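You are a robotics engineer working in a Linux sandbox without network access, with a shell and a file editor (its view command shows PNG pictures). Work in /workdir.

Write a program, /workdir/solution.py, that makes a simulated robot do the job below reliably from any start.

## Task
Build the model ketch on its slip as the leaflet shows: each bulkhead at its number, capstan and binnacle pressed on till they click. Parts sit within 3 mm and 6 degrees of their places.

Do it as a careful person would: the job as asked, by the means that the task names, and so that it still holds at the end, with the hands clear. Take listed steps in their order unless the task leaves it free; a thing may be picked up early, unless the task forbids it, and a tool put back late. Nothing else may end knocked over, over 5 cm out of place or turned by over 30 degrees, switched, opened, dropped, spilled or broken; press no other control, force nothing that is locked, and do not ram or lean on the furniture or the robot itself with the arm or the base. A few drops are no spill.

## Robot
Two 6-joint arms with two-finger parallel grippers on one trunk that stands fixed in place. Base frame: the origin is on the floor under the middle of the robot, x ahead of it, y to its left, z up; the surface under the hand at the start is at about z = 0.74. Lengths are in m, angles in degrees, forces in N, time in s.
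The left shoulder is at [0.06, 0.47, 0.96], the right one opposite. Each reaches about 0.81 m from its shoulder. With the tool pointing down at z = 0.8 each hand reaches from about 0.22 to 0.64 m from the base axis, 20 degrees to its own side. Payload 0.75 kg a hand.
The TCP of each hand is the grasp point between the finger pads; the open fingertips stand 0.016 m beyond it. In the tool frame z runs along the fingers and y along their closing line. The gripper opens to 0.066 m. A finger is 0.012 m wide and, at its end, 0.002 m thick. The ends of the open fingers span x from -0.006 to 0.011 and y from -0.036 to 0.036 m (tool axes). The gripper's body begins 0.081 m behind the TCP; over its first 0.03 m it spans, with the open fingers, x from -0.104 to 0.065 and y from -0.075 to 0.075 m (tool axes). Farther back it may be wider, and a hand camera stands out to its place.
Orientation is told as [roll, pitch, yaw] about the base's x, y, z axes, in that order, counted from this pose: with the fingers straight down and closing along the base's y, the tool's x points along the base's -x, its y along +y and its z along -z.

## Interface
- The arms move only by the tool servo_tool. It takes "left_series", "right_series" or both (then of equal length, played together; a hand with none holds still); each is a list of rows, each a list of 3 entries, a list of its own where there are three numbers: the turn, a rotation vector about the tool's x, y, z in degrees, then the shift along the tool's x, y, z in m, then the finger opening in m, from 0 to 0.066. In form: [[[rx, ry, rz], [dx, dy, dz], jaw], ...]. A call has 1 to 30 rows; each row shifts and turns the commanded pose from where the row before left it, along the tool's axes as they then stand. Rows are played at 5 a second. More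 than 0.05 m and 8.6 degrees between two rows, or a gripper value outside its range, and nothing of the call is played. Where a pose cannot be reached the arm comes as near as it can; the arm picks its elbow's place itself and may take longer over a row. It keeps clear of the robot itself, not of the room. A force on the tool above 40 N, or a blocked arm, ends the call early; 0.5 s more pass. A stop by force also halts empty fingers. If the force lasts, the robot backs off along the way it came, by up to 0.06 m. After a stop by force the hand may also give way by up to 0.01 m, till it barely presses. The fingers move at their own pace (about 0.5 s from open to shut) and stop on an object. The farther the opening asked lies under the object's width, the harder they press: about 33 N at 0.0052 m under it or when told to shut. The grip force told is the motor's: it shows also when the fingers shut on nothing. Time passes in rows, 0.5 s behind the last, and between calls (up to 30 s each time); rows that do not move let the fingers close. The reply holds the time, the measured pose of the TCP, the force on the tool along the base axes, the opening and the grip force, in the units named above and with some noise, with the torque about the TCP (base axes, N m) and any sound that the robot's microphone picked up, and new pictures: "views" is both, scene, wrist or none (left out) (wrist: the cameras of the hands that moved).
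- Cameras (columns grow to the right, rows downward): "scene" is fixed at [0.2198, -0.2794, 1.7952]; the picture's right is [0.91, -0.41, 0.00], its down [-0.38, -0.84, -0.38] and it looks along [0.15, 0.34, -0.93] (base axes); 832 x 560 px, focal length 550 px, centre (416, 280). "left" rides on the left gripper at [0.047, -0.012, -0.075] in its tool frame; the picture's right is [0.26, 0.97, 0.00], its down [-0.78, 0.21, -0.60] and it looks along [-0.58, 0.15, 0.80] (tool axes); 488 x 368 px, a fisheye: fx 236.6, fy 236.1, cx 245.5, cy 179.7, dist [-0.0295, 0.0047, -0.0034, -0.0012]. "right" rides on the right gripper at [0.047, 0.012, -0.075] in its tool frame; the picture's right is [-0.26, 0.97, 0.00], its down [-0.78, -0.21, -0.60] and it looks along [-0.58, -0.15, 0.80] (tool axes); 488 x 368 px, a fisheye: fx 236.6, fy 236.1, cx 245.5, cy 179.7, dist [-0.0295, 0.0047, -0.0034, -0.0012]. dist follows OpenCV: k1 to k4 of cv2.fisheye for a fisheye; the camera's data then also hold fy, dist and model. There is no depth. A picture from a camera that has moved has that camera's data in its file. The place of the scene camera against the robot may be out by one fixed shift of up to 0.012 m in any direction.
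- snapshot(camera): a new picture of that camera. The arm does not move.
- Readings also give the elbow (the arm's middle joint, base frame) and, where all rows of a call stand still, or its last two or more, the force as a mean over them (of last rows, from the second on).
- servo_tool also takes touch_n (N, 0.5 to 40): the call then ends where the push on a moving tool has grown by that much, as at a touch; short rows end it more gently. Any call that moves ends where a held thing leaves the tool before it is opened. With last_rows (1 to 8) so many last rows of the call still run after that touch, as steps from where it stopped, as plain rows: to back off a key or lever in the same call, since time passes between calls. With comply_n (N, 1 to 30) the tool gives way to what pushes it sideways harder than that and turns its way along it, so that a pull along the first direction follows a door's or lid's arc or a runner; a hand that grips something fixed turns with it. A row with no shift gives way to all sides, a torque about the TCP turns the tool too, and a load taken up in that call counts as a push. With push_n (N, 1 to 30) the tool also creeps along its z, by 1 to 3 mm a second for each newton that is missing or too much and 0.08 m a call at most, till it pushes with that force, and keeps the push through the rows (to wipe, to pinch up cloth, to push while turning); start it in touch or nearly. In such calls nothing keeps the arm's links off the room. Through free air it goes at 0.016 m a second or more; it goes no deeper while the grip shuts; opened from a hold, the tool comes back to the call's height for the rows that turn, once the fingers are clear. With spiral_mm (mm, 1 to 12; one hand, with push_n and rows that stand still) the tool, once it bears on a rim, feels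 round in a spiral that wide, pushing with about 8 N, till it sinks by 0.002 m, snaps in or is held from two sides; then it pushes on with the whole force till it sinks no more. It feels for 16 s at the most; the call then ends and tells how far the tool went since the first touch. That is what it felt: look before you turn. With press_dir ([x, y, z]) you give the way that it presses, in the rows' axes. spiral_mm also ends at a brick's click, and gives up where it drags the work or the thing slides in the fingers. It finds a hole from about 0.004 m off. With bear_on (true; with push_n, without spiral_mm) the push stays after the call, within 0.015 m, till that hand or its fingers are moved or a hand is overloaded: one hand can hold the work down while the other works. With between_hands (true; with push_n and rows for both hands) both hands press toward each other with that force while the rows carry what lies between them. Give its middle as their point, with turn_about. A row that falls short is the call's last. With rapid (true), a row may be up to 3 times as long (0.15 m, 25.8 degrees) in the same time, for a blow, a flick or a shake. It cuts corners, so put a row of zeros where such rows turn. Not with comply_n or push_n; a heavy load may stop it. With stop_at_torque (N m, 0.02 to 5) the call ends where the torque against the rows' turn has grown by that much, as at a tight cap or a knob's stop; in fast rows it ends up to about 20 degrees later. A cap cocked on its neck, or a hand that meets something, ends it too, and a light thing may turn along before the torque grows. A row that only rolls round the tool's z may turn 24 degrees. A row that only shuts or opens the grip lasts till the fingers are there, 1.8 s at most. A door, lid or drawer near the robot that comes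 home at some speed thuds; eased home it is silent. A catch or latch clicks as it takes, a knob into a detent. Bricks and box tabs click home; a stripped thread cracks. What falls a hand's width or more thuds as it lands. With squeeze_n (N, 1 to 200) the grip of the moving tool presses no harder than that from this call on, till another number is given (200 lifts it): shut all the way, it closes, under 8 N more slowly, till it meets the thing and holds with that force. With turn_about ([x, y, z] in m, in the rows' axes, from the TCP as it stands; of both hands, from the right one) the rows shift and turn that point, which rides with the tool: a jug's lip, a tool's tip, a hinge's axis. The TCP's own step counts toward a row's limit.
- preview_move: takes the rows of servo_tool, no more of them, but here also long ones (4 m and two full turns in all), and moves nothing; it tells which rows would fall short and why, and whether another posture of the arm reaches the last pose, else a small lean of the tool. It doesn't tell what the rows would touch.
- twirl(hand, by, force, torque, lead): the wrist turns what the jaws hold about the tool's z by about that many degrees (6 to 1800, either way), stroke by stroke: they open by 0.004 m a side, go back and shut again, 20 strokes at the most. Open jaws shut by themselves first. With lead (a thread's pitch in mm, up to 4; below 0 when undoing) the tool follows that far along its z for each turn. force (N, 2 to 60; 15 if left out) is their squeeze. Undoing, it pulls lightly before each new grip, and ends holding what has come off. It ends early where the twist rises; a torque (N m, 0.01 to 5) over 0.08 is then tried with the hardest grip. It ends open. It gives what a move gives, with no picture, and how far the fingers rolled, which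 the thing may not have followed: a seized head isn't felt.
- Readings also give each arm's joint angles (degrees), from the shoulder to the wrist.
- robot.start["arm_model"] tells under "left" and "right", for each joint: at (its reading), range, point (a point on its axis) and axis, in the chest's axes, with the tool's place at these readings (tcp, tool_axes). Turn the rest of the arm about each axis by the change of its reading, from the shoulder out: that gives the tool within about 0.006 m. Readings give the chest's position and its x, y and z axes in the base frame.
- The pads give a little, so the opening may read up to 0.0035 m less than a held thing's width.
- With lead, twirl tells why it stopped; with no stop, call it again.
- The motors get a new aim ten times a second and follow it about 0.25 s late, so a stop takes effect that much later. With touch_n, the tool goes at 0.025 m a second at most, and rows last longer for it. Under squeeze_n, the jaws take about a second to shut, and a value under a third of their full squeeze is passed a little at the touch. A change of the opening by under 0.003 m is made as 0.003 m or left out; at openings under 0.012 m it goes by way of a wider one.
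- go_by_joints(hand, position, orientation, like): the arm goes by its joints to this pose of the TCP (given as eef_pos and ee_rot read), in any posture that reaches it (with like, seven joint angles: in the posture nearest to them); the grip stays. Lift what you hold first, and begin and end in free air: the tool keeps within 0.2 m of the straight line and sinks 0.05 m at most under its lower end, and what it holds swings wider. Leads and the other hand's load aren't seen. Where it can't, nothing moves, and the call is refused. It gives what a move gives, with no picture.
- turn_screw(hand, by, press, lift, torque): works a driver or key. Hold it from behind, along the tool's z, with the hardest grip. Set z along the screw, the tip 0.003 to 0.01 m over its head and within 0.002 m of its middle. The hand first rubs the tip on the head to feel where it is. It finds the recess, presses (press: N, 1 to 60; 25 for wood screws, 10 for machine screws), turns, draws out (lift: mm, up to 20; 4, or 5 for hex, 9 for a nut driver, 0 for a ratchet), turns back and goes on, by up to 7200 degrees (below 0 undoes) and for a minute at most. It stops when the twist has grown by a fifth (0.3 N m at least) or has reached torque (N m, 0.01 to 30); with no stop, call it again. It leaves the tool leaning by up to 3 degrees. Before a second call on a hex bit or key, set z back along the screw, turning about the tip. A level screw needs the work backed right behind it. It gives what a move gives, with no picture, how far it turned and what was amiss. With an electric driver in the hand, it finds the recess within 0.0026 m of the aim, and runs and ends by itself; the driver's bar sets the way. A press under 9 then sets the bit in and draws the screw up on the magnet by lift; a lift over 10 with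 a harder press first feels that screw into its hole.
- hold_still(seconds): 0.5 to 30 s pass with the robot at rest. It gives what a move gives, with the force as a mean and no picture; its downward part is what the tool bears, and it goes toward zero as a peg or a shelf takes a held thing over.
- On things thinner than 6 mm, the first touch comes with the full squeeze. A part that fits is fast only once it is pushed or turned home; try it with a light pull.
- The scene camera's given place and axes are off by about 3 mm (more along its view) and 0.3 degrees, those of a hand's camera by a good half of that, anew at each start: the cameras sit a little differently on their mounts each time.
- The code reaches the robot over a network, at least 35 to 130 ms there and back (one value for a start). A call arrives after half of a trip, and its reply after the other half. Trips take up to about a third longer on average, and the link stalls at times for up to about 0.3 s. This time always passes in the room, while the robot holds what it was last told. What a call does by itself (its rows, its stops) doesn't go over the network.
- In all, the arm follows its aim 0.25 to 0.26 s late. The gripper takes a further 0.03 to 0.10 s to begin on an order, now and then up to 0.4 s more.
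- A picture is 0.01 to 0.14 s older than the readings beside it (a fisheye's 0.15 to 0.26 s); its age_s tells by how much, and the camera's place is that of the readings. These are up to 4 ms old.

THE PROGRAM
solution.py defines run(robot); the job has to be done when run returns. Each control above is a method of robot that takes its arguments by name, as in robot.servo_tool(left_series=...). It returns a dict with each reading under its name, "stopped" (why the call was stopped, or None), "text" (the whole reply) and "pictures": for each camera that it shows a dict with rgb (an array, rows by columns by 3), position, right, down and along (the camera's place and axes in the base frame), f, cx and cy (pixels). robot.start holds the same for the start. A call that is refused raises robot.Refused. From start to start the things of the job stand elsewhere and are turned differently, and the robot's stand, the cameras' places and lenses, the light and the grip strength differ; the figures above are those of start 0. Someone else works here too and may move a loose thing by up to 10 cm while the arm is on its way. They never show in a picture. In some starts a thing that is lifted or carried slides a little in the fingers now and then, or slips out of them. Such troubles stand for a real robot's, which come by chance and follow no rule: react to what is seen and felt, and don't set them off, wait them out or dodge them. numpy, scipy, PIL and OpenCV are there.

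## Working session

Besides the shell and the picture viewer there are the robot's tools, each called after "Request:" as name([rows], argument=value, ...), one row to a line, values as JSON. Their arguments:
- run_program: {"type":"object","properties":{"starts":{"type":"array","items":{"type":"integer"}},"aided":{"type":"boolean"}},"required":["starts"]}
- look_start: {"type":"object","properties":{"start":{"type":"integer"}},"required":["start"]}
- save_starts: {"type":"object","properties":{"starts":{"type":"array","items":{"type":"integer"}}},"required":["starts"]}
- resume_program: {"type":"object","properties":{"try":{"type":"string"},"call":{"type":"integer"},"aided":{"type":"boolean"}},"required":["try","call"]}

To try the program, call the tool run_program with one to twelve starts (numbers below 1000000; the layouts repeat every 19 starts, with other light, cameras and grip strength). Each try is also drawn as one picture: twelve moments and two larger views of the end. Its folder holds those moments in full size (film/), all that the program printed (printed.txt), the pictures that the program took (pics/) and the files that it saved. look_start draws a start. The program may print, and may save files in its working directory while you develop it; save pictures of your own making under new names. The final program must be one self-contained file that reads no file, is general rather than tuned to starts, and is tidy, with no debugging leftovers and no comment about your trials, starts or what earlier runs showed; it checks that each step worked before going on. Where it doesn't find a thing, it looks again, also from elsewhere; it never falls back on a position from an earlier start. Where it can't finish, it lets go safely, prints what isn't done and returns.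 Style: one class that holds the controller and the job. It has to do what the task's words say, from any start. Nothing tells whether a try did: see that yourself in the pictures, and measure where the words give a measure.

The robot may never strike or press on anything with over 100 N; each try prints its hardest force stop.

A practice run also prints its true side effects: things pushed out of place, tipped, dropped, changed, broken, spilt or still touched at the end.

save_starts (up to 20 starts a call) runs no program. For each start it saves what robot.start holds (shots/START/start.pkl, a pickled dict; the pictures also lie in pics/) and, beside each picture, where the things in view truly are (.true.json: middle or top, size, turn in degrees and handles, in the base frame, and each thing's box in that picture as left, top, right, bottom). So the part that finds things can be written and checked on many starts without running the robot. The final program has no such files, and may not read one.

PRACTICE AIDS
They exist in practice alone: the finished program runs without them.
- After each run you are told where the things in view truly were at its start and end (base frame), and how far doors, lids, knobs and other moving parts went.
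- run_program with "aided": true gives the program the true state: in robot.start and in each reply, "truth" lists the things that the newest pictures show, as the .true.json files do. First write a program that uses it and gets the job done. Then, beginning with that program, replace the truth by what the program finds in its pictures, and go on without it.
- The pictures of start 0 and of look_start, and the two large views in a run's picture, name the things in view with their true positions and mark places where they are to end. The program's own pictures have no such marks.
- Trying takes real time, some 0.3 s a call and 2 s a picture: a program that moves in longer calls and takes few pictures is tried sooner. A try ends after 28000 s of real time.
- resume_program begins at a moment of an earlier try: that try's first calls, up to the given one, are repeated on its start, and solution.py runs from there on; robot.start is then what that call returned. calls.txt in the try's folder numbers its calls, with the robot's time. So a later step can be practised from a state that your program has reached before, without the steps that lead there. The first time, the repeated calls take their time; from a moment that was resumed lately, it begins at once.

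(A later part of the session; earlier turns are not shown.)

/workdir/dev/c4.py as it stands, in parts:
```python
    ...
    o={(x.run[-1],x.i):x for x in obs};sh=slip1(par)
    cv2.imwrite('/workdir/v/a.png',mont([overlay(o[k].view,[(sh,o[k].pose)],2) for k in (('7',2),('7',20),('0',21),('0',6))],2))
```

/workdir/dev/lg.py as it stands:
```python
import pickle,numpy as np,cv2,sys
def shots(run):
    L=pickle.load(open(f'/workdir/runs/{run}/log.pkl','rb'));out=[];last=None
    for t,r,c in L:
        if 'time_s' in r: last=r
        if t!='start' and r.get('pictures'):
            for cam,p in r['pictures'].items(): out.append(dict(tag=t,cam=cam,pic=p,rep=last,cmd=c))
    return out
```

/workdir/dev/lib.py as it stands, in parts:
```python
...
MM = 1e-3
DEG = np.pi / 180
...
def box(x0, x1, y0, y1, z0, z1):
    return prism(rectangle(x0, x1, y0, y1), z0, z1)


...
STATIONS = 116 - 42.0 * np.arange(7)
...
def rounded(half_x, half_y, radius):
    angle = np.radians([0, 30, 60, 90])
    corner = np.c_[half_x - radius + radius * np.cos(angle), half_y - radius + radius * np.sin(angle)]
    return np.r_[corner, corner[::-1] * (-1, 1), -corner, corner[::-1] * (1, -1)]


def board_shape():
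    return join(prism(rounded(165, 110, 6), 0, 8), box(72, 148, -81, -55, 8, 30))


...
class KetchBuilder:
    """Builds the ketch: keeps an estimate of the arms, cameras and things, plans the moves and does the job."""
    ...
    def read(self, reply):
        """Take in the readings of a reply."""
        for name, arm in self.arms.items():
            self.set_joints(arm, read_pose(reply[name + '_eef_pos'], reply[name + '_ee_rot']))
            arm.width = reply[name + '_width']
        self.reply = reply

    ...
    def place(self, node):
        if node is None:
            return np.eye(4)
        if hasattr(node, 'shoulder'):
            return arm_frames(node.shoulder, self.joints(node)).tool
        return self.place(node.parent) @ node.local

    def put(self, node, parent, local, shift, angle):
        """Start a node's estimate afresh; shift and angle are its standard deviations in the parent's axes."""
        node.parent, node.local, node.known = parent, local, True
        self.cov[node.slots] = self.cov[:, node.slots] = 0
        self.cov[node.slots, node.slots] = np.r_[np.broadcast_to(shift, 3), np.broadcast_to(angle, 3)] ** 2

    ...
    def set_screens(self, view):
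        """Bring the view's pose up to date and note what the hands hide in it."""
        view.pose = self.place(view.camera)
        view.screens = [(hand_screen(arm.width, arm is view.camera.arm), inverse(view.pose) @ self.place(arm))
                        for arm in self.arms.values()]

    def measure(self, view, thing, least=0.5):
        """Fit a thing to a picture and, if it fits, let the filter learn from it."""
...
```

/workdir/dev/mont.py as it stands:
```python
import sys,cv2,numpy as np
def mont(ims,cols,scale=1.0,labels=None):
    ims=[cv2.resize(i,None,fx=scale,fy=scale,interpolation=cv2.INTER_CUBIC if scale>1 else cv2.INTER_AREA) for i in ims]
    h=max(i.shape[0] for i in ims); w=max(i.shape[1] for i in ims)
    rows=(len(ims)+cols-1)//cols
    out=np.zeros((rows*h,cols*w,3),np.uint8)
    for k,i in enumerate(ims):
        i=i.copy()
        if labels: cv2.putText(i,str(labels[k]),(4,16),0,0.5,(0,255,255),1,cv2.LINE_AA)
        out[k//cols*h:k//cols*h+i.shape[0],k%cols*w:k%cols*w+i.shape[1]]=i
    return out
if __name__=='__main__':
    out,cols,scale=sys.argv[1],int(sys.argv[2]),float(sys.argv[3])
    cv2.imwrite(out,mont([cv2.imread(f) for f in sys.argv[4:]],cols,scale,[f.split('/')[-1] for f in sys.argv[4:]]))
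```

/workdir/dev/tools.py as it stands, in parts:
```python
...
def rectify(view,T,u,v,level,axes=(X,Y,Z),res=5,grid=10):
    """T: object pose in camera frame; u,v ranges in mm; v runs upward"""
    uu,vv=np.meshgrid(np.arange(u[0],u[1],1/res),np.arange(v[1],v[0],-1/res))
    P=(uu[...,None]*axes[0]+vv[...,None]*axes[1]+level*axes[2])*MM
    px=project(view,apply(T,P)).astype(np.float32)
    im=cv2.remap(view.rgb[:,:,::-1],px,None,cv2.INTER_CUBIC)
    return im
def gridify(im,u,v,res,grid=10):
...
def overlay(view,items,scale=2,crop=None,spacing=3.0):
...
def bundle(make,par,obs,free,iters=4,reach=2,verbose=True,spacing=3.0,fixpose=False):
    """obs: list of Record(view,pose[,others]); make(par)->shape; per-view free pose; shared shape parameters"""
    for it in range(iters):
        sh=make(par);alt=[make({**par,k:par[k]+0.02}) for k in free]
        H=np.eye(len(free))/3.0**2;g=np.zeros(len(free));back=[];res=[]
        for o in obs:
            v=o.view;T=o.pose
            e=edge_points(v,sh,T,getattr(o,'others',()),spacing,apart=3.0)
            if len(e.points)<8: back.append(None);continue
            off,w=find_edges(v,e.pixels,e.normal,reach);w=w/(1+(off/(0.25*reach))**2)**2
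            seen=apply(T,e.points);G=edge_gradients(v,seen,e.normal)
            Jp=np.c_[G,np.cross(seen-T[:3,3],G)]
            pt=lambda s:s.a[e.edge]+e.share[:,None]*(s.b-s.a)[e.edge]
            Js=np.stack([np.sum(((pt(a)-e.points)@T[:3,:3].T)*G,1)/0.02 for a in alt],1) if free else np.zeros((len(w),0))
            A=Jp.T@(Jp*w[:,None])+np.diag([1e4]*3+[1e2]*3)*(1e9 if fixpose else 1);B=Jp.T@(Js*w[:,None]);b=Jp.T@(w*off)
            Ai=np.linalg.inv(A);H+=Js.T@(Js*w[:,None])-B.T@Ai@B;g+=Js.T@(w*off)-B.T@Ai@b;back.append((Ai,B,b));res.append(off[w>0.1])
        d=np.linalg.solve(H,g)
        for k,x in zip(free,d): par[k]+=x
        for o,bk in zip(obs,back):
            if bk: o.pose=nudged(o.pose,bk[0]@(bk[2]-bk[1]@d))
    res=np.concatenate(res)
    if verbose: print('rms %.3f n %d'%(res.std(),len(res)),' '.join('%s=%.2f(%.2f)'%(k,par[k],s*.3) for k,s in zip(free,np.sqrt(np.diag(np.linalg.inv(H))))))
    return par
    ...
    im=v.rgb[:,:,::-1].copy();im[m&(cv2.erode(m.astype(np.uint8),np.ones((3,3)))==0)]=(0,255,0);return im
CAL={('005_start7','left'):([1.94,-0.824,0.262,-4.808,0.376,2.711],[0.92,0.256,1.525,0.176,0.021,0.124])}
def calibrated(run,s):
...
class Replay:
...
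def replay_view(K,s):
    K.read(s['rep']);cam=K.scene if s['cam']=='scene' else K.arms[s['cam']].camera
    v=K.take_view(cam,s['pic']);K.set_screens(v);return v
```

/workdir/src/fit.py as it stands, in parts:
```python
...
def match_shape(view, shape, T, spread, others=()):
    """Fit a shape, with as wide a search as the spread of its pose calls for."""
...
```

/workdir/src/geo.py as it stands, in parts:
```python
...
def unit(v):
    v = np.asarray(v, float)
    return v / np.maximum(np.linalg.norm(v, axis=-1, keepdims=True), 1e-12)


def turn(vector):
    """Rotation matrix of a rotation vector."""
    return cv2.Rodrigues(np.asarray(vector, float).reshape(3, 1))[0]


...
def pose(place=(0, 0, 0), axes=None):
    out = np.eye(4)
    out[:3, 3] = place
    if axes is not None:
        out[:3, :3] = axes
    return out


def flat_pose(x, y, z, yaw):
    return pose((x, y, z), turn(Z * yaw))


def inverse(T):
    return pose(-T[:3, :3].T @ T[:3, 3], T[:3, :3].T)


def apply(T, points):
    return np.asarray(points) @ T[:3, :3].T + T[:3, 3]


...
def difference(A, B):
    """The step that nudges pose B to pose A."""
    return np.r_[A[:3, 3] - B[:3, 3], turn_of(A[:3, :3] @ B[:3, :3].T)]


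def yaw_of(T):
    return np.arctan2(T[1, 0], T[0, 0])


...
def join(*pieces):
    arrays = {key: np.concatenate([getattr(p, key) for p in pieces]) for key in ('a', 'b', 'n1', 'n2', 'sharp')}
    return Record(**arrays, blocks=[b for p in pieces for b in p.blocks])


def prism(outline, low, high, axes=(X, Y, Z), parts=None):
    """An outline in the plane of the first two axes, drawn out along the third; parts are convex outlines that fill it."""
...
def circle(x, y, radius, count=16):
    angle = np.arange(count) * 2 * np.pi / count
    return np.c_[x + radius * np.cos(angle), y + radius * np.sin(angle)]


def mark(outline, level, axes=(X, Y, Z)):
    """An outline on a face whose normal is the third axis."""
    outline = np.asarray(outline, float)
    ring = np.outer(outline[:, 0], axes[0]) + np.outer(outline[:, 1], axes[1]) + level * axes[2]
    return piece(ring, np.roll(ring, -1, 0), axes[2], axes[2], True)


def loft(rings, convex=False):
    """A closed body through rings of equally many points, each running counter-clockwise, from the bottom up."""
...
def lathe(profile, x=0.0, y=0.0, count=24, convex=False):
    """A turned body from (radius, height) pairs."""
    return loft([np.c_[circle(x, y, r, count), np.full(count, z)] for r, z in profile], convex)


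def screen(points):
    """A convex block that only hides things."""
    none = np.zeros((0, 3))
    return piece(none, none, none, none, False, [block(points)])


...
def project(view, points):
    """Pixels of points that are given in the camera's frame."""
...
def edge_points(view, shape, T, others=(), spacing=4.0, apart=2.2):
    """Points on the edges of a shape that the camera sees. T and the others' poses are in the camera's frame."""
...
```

```bash
cd /workdir; cat > dev/c10.py <<'E'
from tools import *
run='005_start7';K=KetchBuilder(Replay(run));S=shots(run);slip=K.things['slip'];board=K.things['board']
K.put(slip,None,flat_pose(.418,.085,.74,-89*DEG),(.5*MM,.5*MM,.2*MM),(.05*DEG,.05*DEG,.4*DEG))
K.put(board,None,flat_pose(.407,-.263,.74,-3*DEG),(.5*MM,.5*MM,.2*MM),(.05*DEG,.05*DEG,.4*DEG))
board.shape=join(prism(rounded(165,110,6),0,8),screen([(x,y,z) for x in(-152,152) for y in(-5,101) for z in(8,14)]))
for i in list(range(1,27,3))+[45,46,44,47,56,48,43,38,40,50,53,57,59,60,61]:
    v=replay_view(K,S[i]);f=K.measure(v,slip);g=K.measure(v,board,.4) if i>26 else f
    if i>26: print(i,'%.2f %d  %.2f %d'%(f.share,f.count,g.share,g.count),K.arms['right'].errors[0]/DEG)
print(K.place(board)[:3,3],yaw_of(K.place(board))/DEG)
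V={}
for i in range(27,62):
    v=replay_view(K,S[i])
    if i>36: K.measure(v,board,.4);K.set_screens(v)
    v.camera=None;V[i]=v
pickle.dump((V,K.place(board)),open('/workdir/dev/V7.pkl','wb'))
D=flat_pose(.408,-.215,.748,-3*DEG)
u,w=(-160,160),(-60,60)
ims=[gridify(rectify(V[i],inverse(V[i].pose)@D,u,w,4,res=5),u,w,5) for i in(45,47)]
cv2.imwrite('/workdir/v/a.png',np.vstack(ims))
E
cd dev; python c10.py
```

```text
45 0.75 237  0.97 86 [ 0.969 -0.034 -0.197 -2.509 -0.066 -1.527]
46 0.81 192  0.95 73 [ 1.    -0.029 -0.136 -2.509 -0.146 -1.489]
44 0.66 133  0.95 91 [ 1.035 -0.067 -0.098 -2.59  -0.108 -1.363]
47 0.82 132  0.92 69 [ 1.013 -0.052 -0.099 -2.515 -0.133 -1.429]
56 0.71 123  0.85 163 [ 0.963  0.002 -0.081 -2.533 -0.188 -1.465]
48 0.59 81  0.84 102 [ 0.969 -0.007  0.075 -2.475 -0.364 -1.467]
43 0.64 92  0.95 104 [ 0.983  0.094 -0.009 -2.582 -0.501 -1.396]
38 0.85 11  0.97 110 [ 0.992  0.033  0.094 -2.619 -0.544 -1.365]
40 0.59 102  0.95 106 [ 0.999  0.064  0.093 -2.632 -0.576 -1.353]
50 0.00 0  0.86 100 [ 1.017  0.075  0.115 -2.65  -0.602 -1.303]
53 0.00 0  0.69 170 [ 1.02   0.075  0.119 -2.648 -0.603 -1.301]
57 0.00 0  0.82 61 [ 1.014  0.104  0.158 -2.635 -0.702 -1.323]
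59 0.75 37  0.60 97 [ 0.957  0.029  0.125 -2.486 -0.654 -1.502]
60 0.56 229  0.67 58 [ 0.948  0.034  0.118 -2.476 -0.643 -1.524]
61 0.00 0  0.55 135 [ 0.942  0.044  0.104 -2.458 -0.631 -1.539]
[ 0.407 -0.263  0.74 ] -3.195989739545694
```

View /workdir/v/a.png

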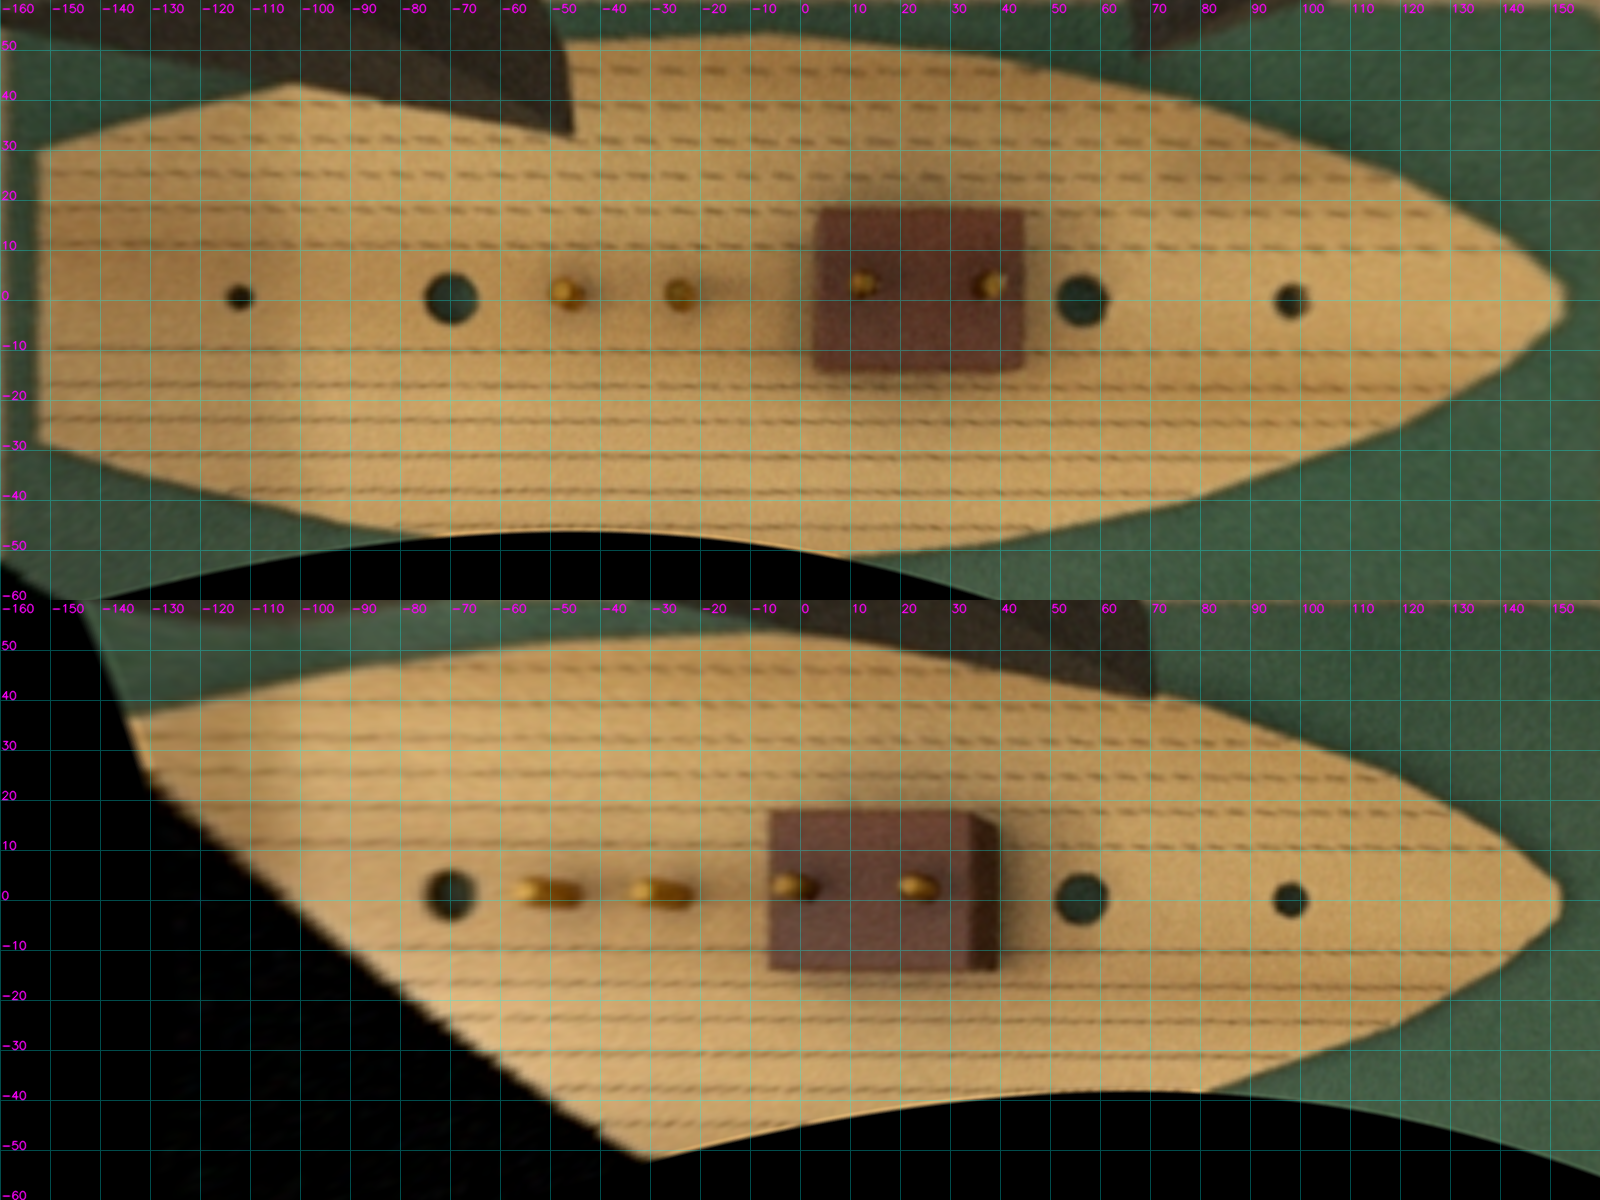

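```bash
cd /workdir; cat > dev/c11.py <<'E'
from tools import *
V,B=pickle.load(open('/workdir/dev/V7.pkl','rb'))
def side(i,p,u,w,res,axis=None,grid=5):
    c=V[i].pose[:3,3]-p;a=Z if axis is None else axis;n=unit(c-a*(c@a));ax=(np.cross(a,n),a,n)
    return gridify(rectify(V[i],inverse(V[i].pose)@pose(p),u,w,0,ax,res),u,w,res,grid)
cap=np.array([.402,-.297,.748]);bi=np.array([.453,-.331,.757]);di=np.array([.354,-.297,.748])
ims=[side(57,cap,(-18,18),(-10,38),9),side(61,cap,(-18,18),(-10,38),9)]
ims+=[side(i,bi,(-18,18),(-24,24),9,-Y) for i in(58,56)]
a=np.hstack(ims)
def top(i,T,u,w,l,res): return gridify(rectify(V[i],inverse(V[i].pose)@T,u,w,l,res=res),u,w,res,5)
D=flat_pose(*di,1*DEG)
b=np.hstack([top(48,D,(-36,36),(-20,20),4,9),top(50,D,(-36,36),(-20,20),4,9)])
c=np.hstack([gridify(rectify(V[i],inverse(V[i].pose)@D,(-36,36),(-12,24),0,(X,Z,-Y),9),(-36,36),(-12,24),9,5) for i in(61,57)])
m=np.hstack([side(i,np.array(p),(-17,17),(-5,195),5.58,grid=10) for i,p in((61,(.488,-.336,.748)),(59,(.488,-.336,.748)),(61,(.538,-.339,.748)))])
L=np.vstack([a,b,c]);cv2.imwrite('/workdir/v/a.png',np.hstack([L,m[:L.shape[0]]]))
E
cd dev; python c11.py
```

```text
(no output)
```

View /workdir/v/a.png

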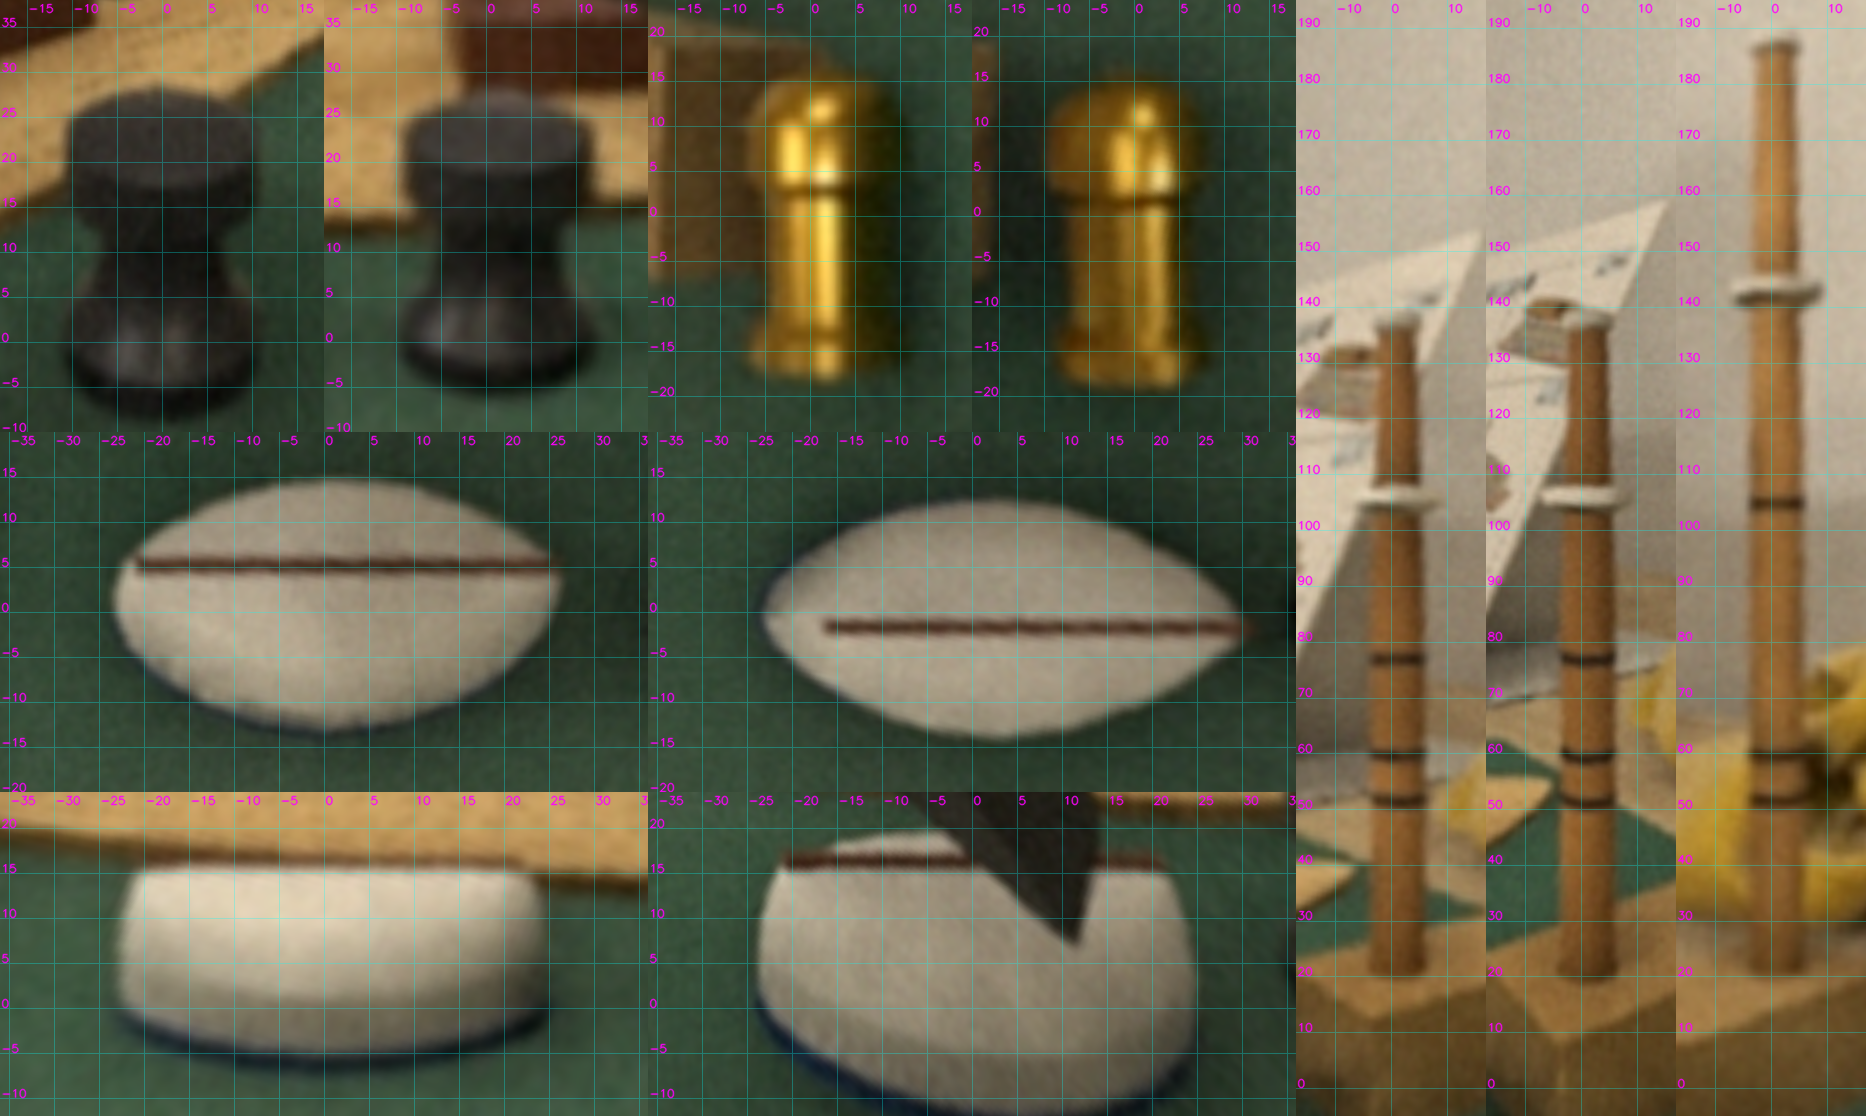

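```bash
cd /workdir; python - <<'E'
s=open('dev/tools.py').read()
s=s.replace("b=Jp.T@(w*off)\n","b=Jp.T@(w*off)\n            if hasattr(o,'prior'): W=np.diag(.5**2/o.sigma**2);A=A+W;b=b+W@difference(o.prior,T)\n")
s=s.replace("e=edge_points(v,sh,T,getattr(o,'others',()),spacing,apart=3.0)","e=edge_points(v,sh,T,getattr(o,'others',()),spacing,apart=min(3.0,1.1*spacing))")
open('dev/tools.py','w').write(s)
E
cat > dev/shapes.py <<'E'
from tools import *
def pin(x,z,p,k): return lathe([(p[k+'r'],z),(p[k+'r'],p[k+'z']-2.5),(p[k+'t'],p[k+'z'])],x,0,12,True)
def deck(p):
    side=[(p['x0'],p['w0'])]+[(x,p['w%d'%(7-k)]) for k,x in enumerate(STATIONS[::-1])]+[(137,p['w8']),(p['x9'],p['w9'])]
    t=p['t']
    ps=[prism(side+[(x,-y) for x,y in side[::-1]],0,t),box(p['h0'],p['h1'],-p['hy'],p['hy'],t,p['hz'])]
    ps+=[mark(circle(p[k],0,p[r]),t) for k,r in(('a','ar'),('b','br'),('c','cr'),('d','cr'))]
    ps+=[pin(p['c1'],t,p,'c_'),pin(p['c2'],t,p,'c_'),pin(p['d1'],p['hz'],p,'d_'),pin(p['d2'],p['hz'],p,'d_')]
    return join(*ps)
DECK=dict(x0=-155.,w0=29.5,w1=25.,w2=40.,w3=49.,w4=53.,w5=51.,w6=45.,w7=35.,w8=12.5,x9=149.,w9=2.5,t=4.,h0=-1.,h1=36.,hy=14.,hz=16.,a=-115.,ar=2.9,b=95.,br=3.6,c=-73.,d=53.,cr=5.4,
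  c1=-49.,c2=-27.,d1=7.,d2=28.,c_r=2.8,c_z=13.,c_t=1.3,d_r=2.5,d_z=24.,d_t=1.2)
def capstan(p): return lathe([(p['r0'],0),(p['r0'],p['z1']),(p['r2'],p['z2']),(p['r3'],p['z3']),(p['r4'],p['z4']),(p['r4'],p['z5'])])
CAPSTAN=dict(r0=11.,z1=3.,r2=7.2,z2=9.,r3=7.,z3=18.,r4=10.6,z4=20.,z5=26.)
def binnacle(p): return lathe([(p['r0'],0),(p['r0'],p['z1']),(p['r2'],p['z2']),(p['r2'],p['z3']),(p['r4'],p['z3']+.5),(p['r4'],p['z5']),(p['r6'],30),(p['r7'],p['z7'])])
BINNACLE=dict(r0=9.,z1=3.,r2=7.,z2=6.,z3=20.,r4=9.,z5=26.,r6=7.,r7=3.5,z7=32.)
def dinghy(p):
    def ring(a,b,z,e):
        t=np.arange(24)*np.pi/12;x=np.cos(t);return np.c_[a*x,b*np.sign(np.sin(t))*(1-x*x)**e,np.full(24,z)]
    return join(loft([ring(p['a0'],p['b0'],0,p['e']),ring(p['a1'],p['b1'],6,p['e']),ring(p['a2'],p['b2'],11,p['e']),ring(p['a3'],p['b3'],p['z3'],p['e'])],True),box(-p['kl'],p['kl'],-p['kw'],p['kw'],p['z3'],p['kz']))
DINGHY=dict(a0=23.5,b0=12.5,a1=23.3,b1=12.,a2=22.3,b2=10.,a3=21.,b3=6.,z3=14.5,kl=21.,kw=.7,kz=16.,e=.75)
def cabin(p): return join(box(-p['a'],p['a'],-p['b'],p['b'],0,p['z1']),box(-p['A'],p['A'],-p['B'],p['B'],p['z1'],p['z2']))
CABIN=dict(a=20.5,b=18.5,z1=23.,A=22.5,B=20.5,z2=26.)
def mast(p):
    return join(lathe([(p['r0'],0),(p['r1'],60),(p['r2'],p['c']),(p['r3'],p['top'])],count=16),lathe([(p['cr'],p['c']-p['ch']),(p['cr'],p['c']+p['ch'])],count=16))
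SHORT=dict(r0=5.,r1=5.,r2=4.5,c=105.,r3=3.5,top=136.,cr=8.3,ch=1.5);TALL=dict(SHORT,c=142.,top=186.)
def crop_of(o,sh,m=12):
    px=project(o.view,apply(o.pose,sh.a));return (*(px.min(0)-m),*(px.max(0)+m))
def sheet(sh,obs,size=300,cols=6):
    ims=[]
    for o in obs:
        c=crop_of(o,sh);s=size/max(c[2]-c[0],c[3]-c[1]);s=min(s,8)
        im=overlay(o.view,[(sh,o.pose)],s,c,spacing=2.5)
        if im.size: ims.append(im[:size,:size])
    return mont(ims,cols)
E
cat > dev/c12.py <<'E'
from shapes import *
V,B=pickle.load(open('/workdir/dev/V7.pkl','rb'))
J={'deck':(deck,DECK,flat_pose(.408,-.215,.748,-3*DEG)@pose((.003,0,0)),range(37,50)),'capstan':(capstan,CAPSTAN,flat_pose(.402,-.297,.748,0),(39,40,41,43,49,50,51,56,57,58,59,60,61)),
'binnacle':(binnacle,BINNACLE,pose((.453,-.331,.757),turn(X*90*DEG))@pose((0,0,-.016)),(40,41,42,43,48,49,50,56,58,59,60,61)),
'dinghy':(dinghy,DINGHY,flat_pose(.354,-.297,.748,DEG),(38,39,48,49,50,51,53,57,58,61)),'cabin':(cabin,CABIN,flat_pose(.248,-.35,.748,36*DEG),(48,49,52,53,54,55,56)),
'short':(mast,SHORT,flat_pose(.488,-.336,.748,0),(56,58,59,60,61)),'tall':(mast,TALL,flat_pose(.538,-.339,.748,0),(59,60,61))}
ims=[]
for n,(make,par,T,I) in J.items():
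    oth=[(m(p),W) for k,(m,p,W,_) in J.items() if k!=n]+[(board_shape(),B)]
    obs=[]
    for i in I:
        v=V[i];P=inverse(v.pose)@T;others=[(s,inverse(v.pose)@W) for s,W in oth]
        f=match_shape(v,make(par),P,np.diag([1*MM]*3+[(.4 if n in('deck','short','tall') else 1.5)*DEG]*3),others)
        if f.count>15: obs.append(Record(view=v,pose=f.pose,prior=P,sigma=np.array([.8*MM]*3+[.6*DEG]*3),others=others,share=f.share))
    print(n,np.array([o.share for o in obs]))
    free=[k for k in par if k not in('a',) or n!='deck']
    bundle(make,par,obs,free,iters=5,reach=2.5,spacing=2.0)
    ims.append(sheet(make(par),obs[::max(1,len(obs)//4)][:4],230,4))
cv2.imwrite('/workdir/v/a.png',mont(ims,2))
E
cd dev; python c12.py
```

```text
deck [0.892 0.862 0.789 0.731 0.859 0.952 0.808 0.874 0.827 0.833 0.771 0.683 0.678]
rms 0.246 n 4521 x0=-155.22(0.07) w0=29.00(0.07) w1=25.23(0.07) w2=40.19(0.05) w3=49.15(0.04) w4=53.10(0.04) w5=51.12(0.04) w6=45.12(0.04) w7=35.11(0.05) w8=13.31(0.11) x9=149.40(0.16) w9=3.02(0.07) t=3.91(0.12) h0=-0.60(0.08) h1=37.21(0.09) hy=14.91(0.02) hz=16.19(0.12) ar=2.59(0.03) b=95.20(0.11) br=3.44(0.03) c=-72.97(0.06) d=53.27(0.09) cr=5.29(0.02) c1=-48.82(0.07) c2=-26.80(0.07) d1=7.15(0.10) d2=29.26(0.10) c_r=2.83(0.02) c_z=13.23(0.14) c_t=1.74(0.05) d_r=2.25(0.04) d_z=23.28(0.16) d_t=1.35(0.04)
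capstan [0.665 0.62  0.595 0.27  0.485 0.343 0.379 0.738 0.652 0.805 0.466]
rms 0.240 n 688 r0=10.97(0.05) z1=1.87(0.22) r2=7.63(0.17) z2=6.41(0.38) r3=5.49(0.34) z3=17.84(0.89) r4=10.86(0.03) z4=17.99(0.09) z5=23.82(0.08)
binnacle [0.64  0.714 0.596 0.628 0.537 0.62  0.551 0.577 0.534]
rms 0.297 n 415 r0=8.78(0.04) z1=3.93(0.19) r2=6.55(0.06) z2=6.04(0.36) z3=19.79(0.07) r4=8.92(0.05) z5=25.87(0.20) r6=6.60(0.10) r7=3.81(0.65) z7=30.76(0.15)
dinghy [0.763 0.786 0.593 0.624 0.704 0.578 0.734 0.692 0.586 0.915]
rms 0.211 n 1304 a0=23.76(0.05) b0=12.42(0.04) a1=23.97(0.05) b1=12.78(0.03) a2=23.06(0.06) b2=9.92(0.06) a3=21.25(0.18) b3=4.73(0.13) z3=14.83(0.07) kl=21.11(0.90) kw=0.80(0.01) kz=14.98(0.07) e=0.65(0.01)
cabin [0.523 0.67  0.797 0.76  0.73  0.468]
rms 0.259 n 910 a=21.08(0.07) b=18.77(0.07) z1=24.52(0.20) A=22.88(0.05) B=20.36(0.05) z2=24.45(0.19)
short [0.649 0.78  0.822 0.799 0.888]
rms 0.265 n 640 r0=4.96(0.07) r1=5.03(0.03) r2=4.45(0.03) c=106.18(0.24) r3=3.31(0.04) top=136.22(0.24) cr=8.23(0.08) ch=1.49(0.04)
tall [0.834 0.828 0.881]
rms 0.222 n 546 r0=4.92(0.11) r1=5.14(0.04) r2=4.53(0.03) c=142.87(0.26) r3=3.44(0.05) top=186.49(0.35) cr=8.18(0.18) ch=1.32(0.04)
```

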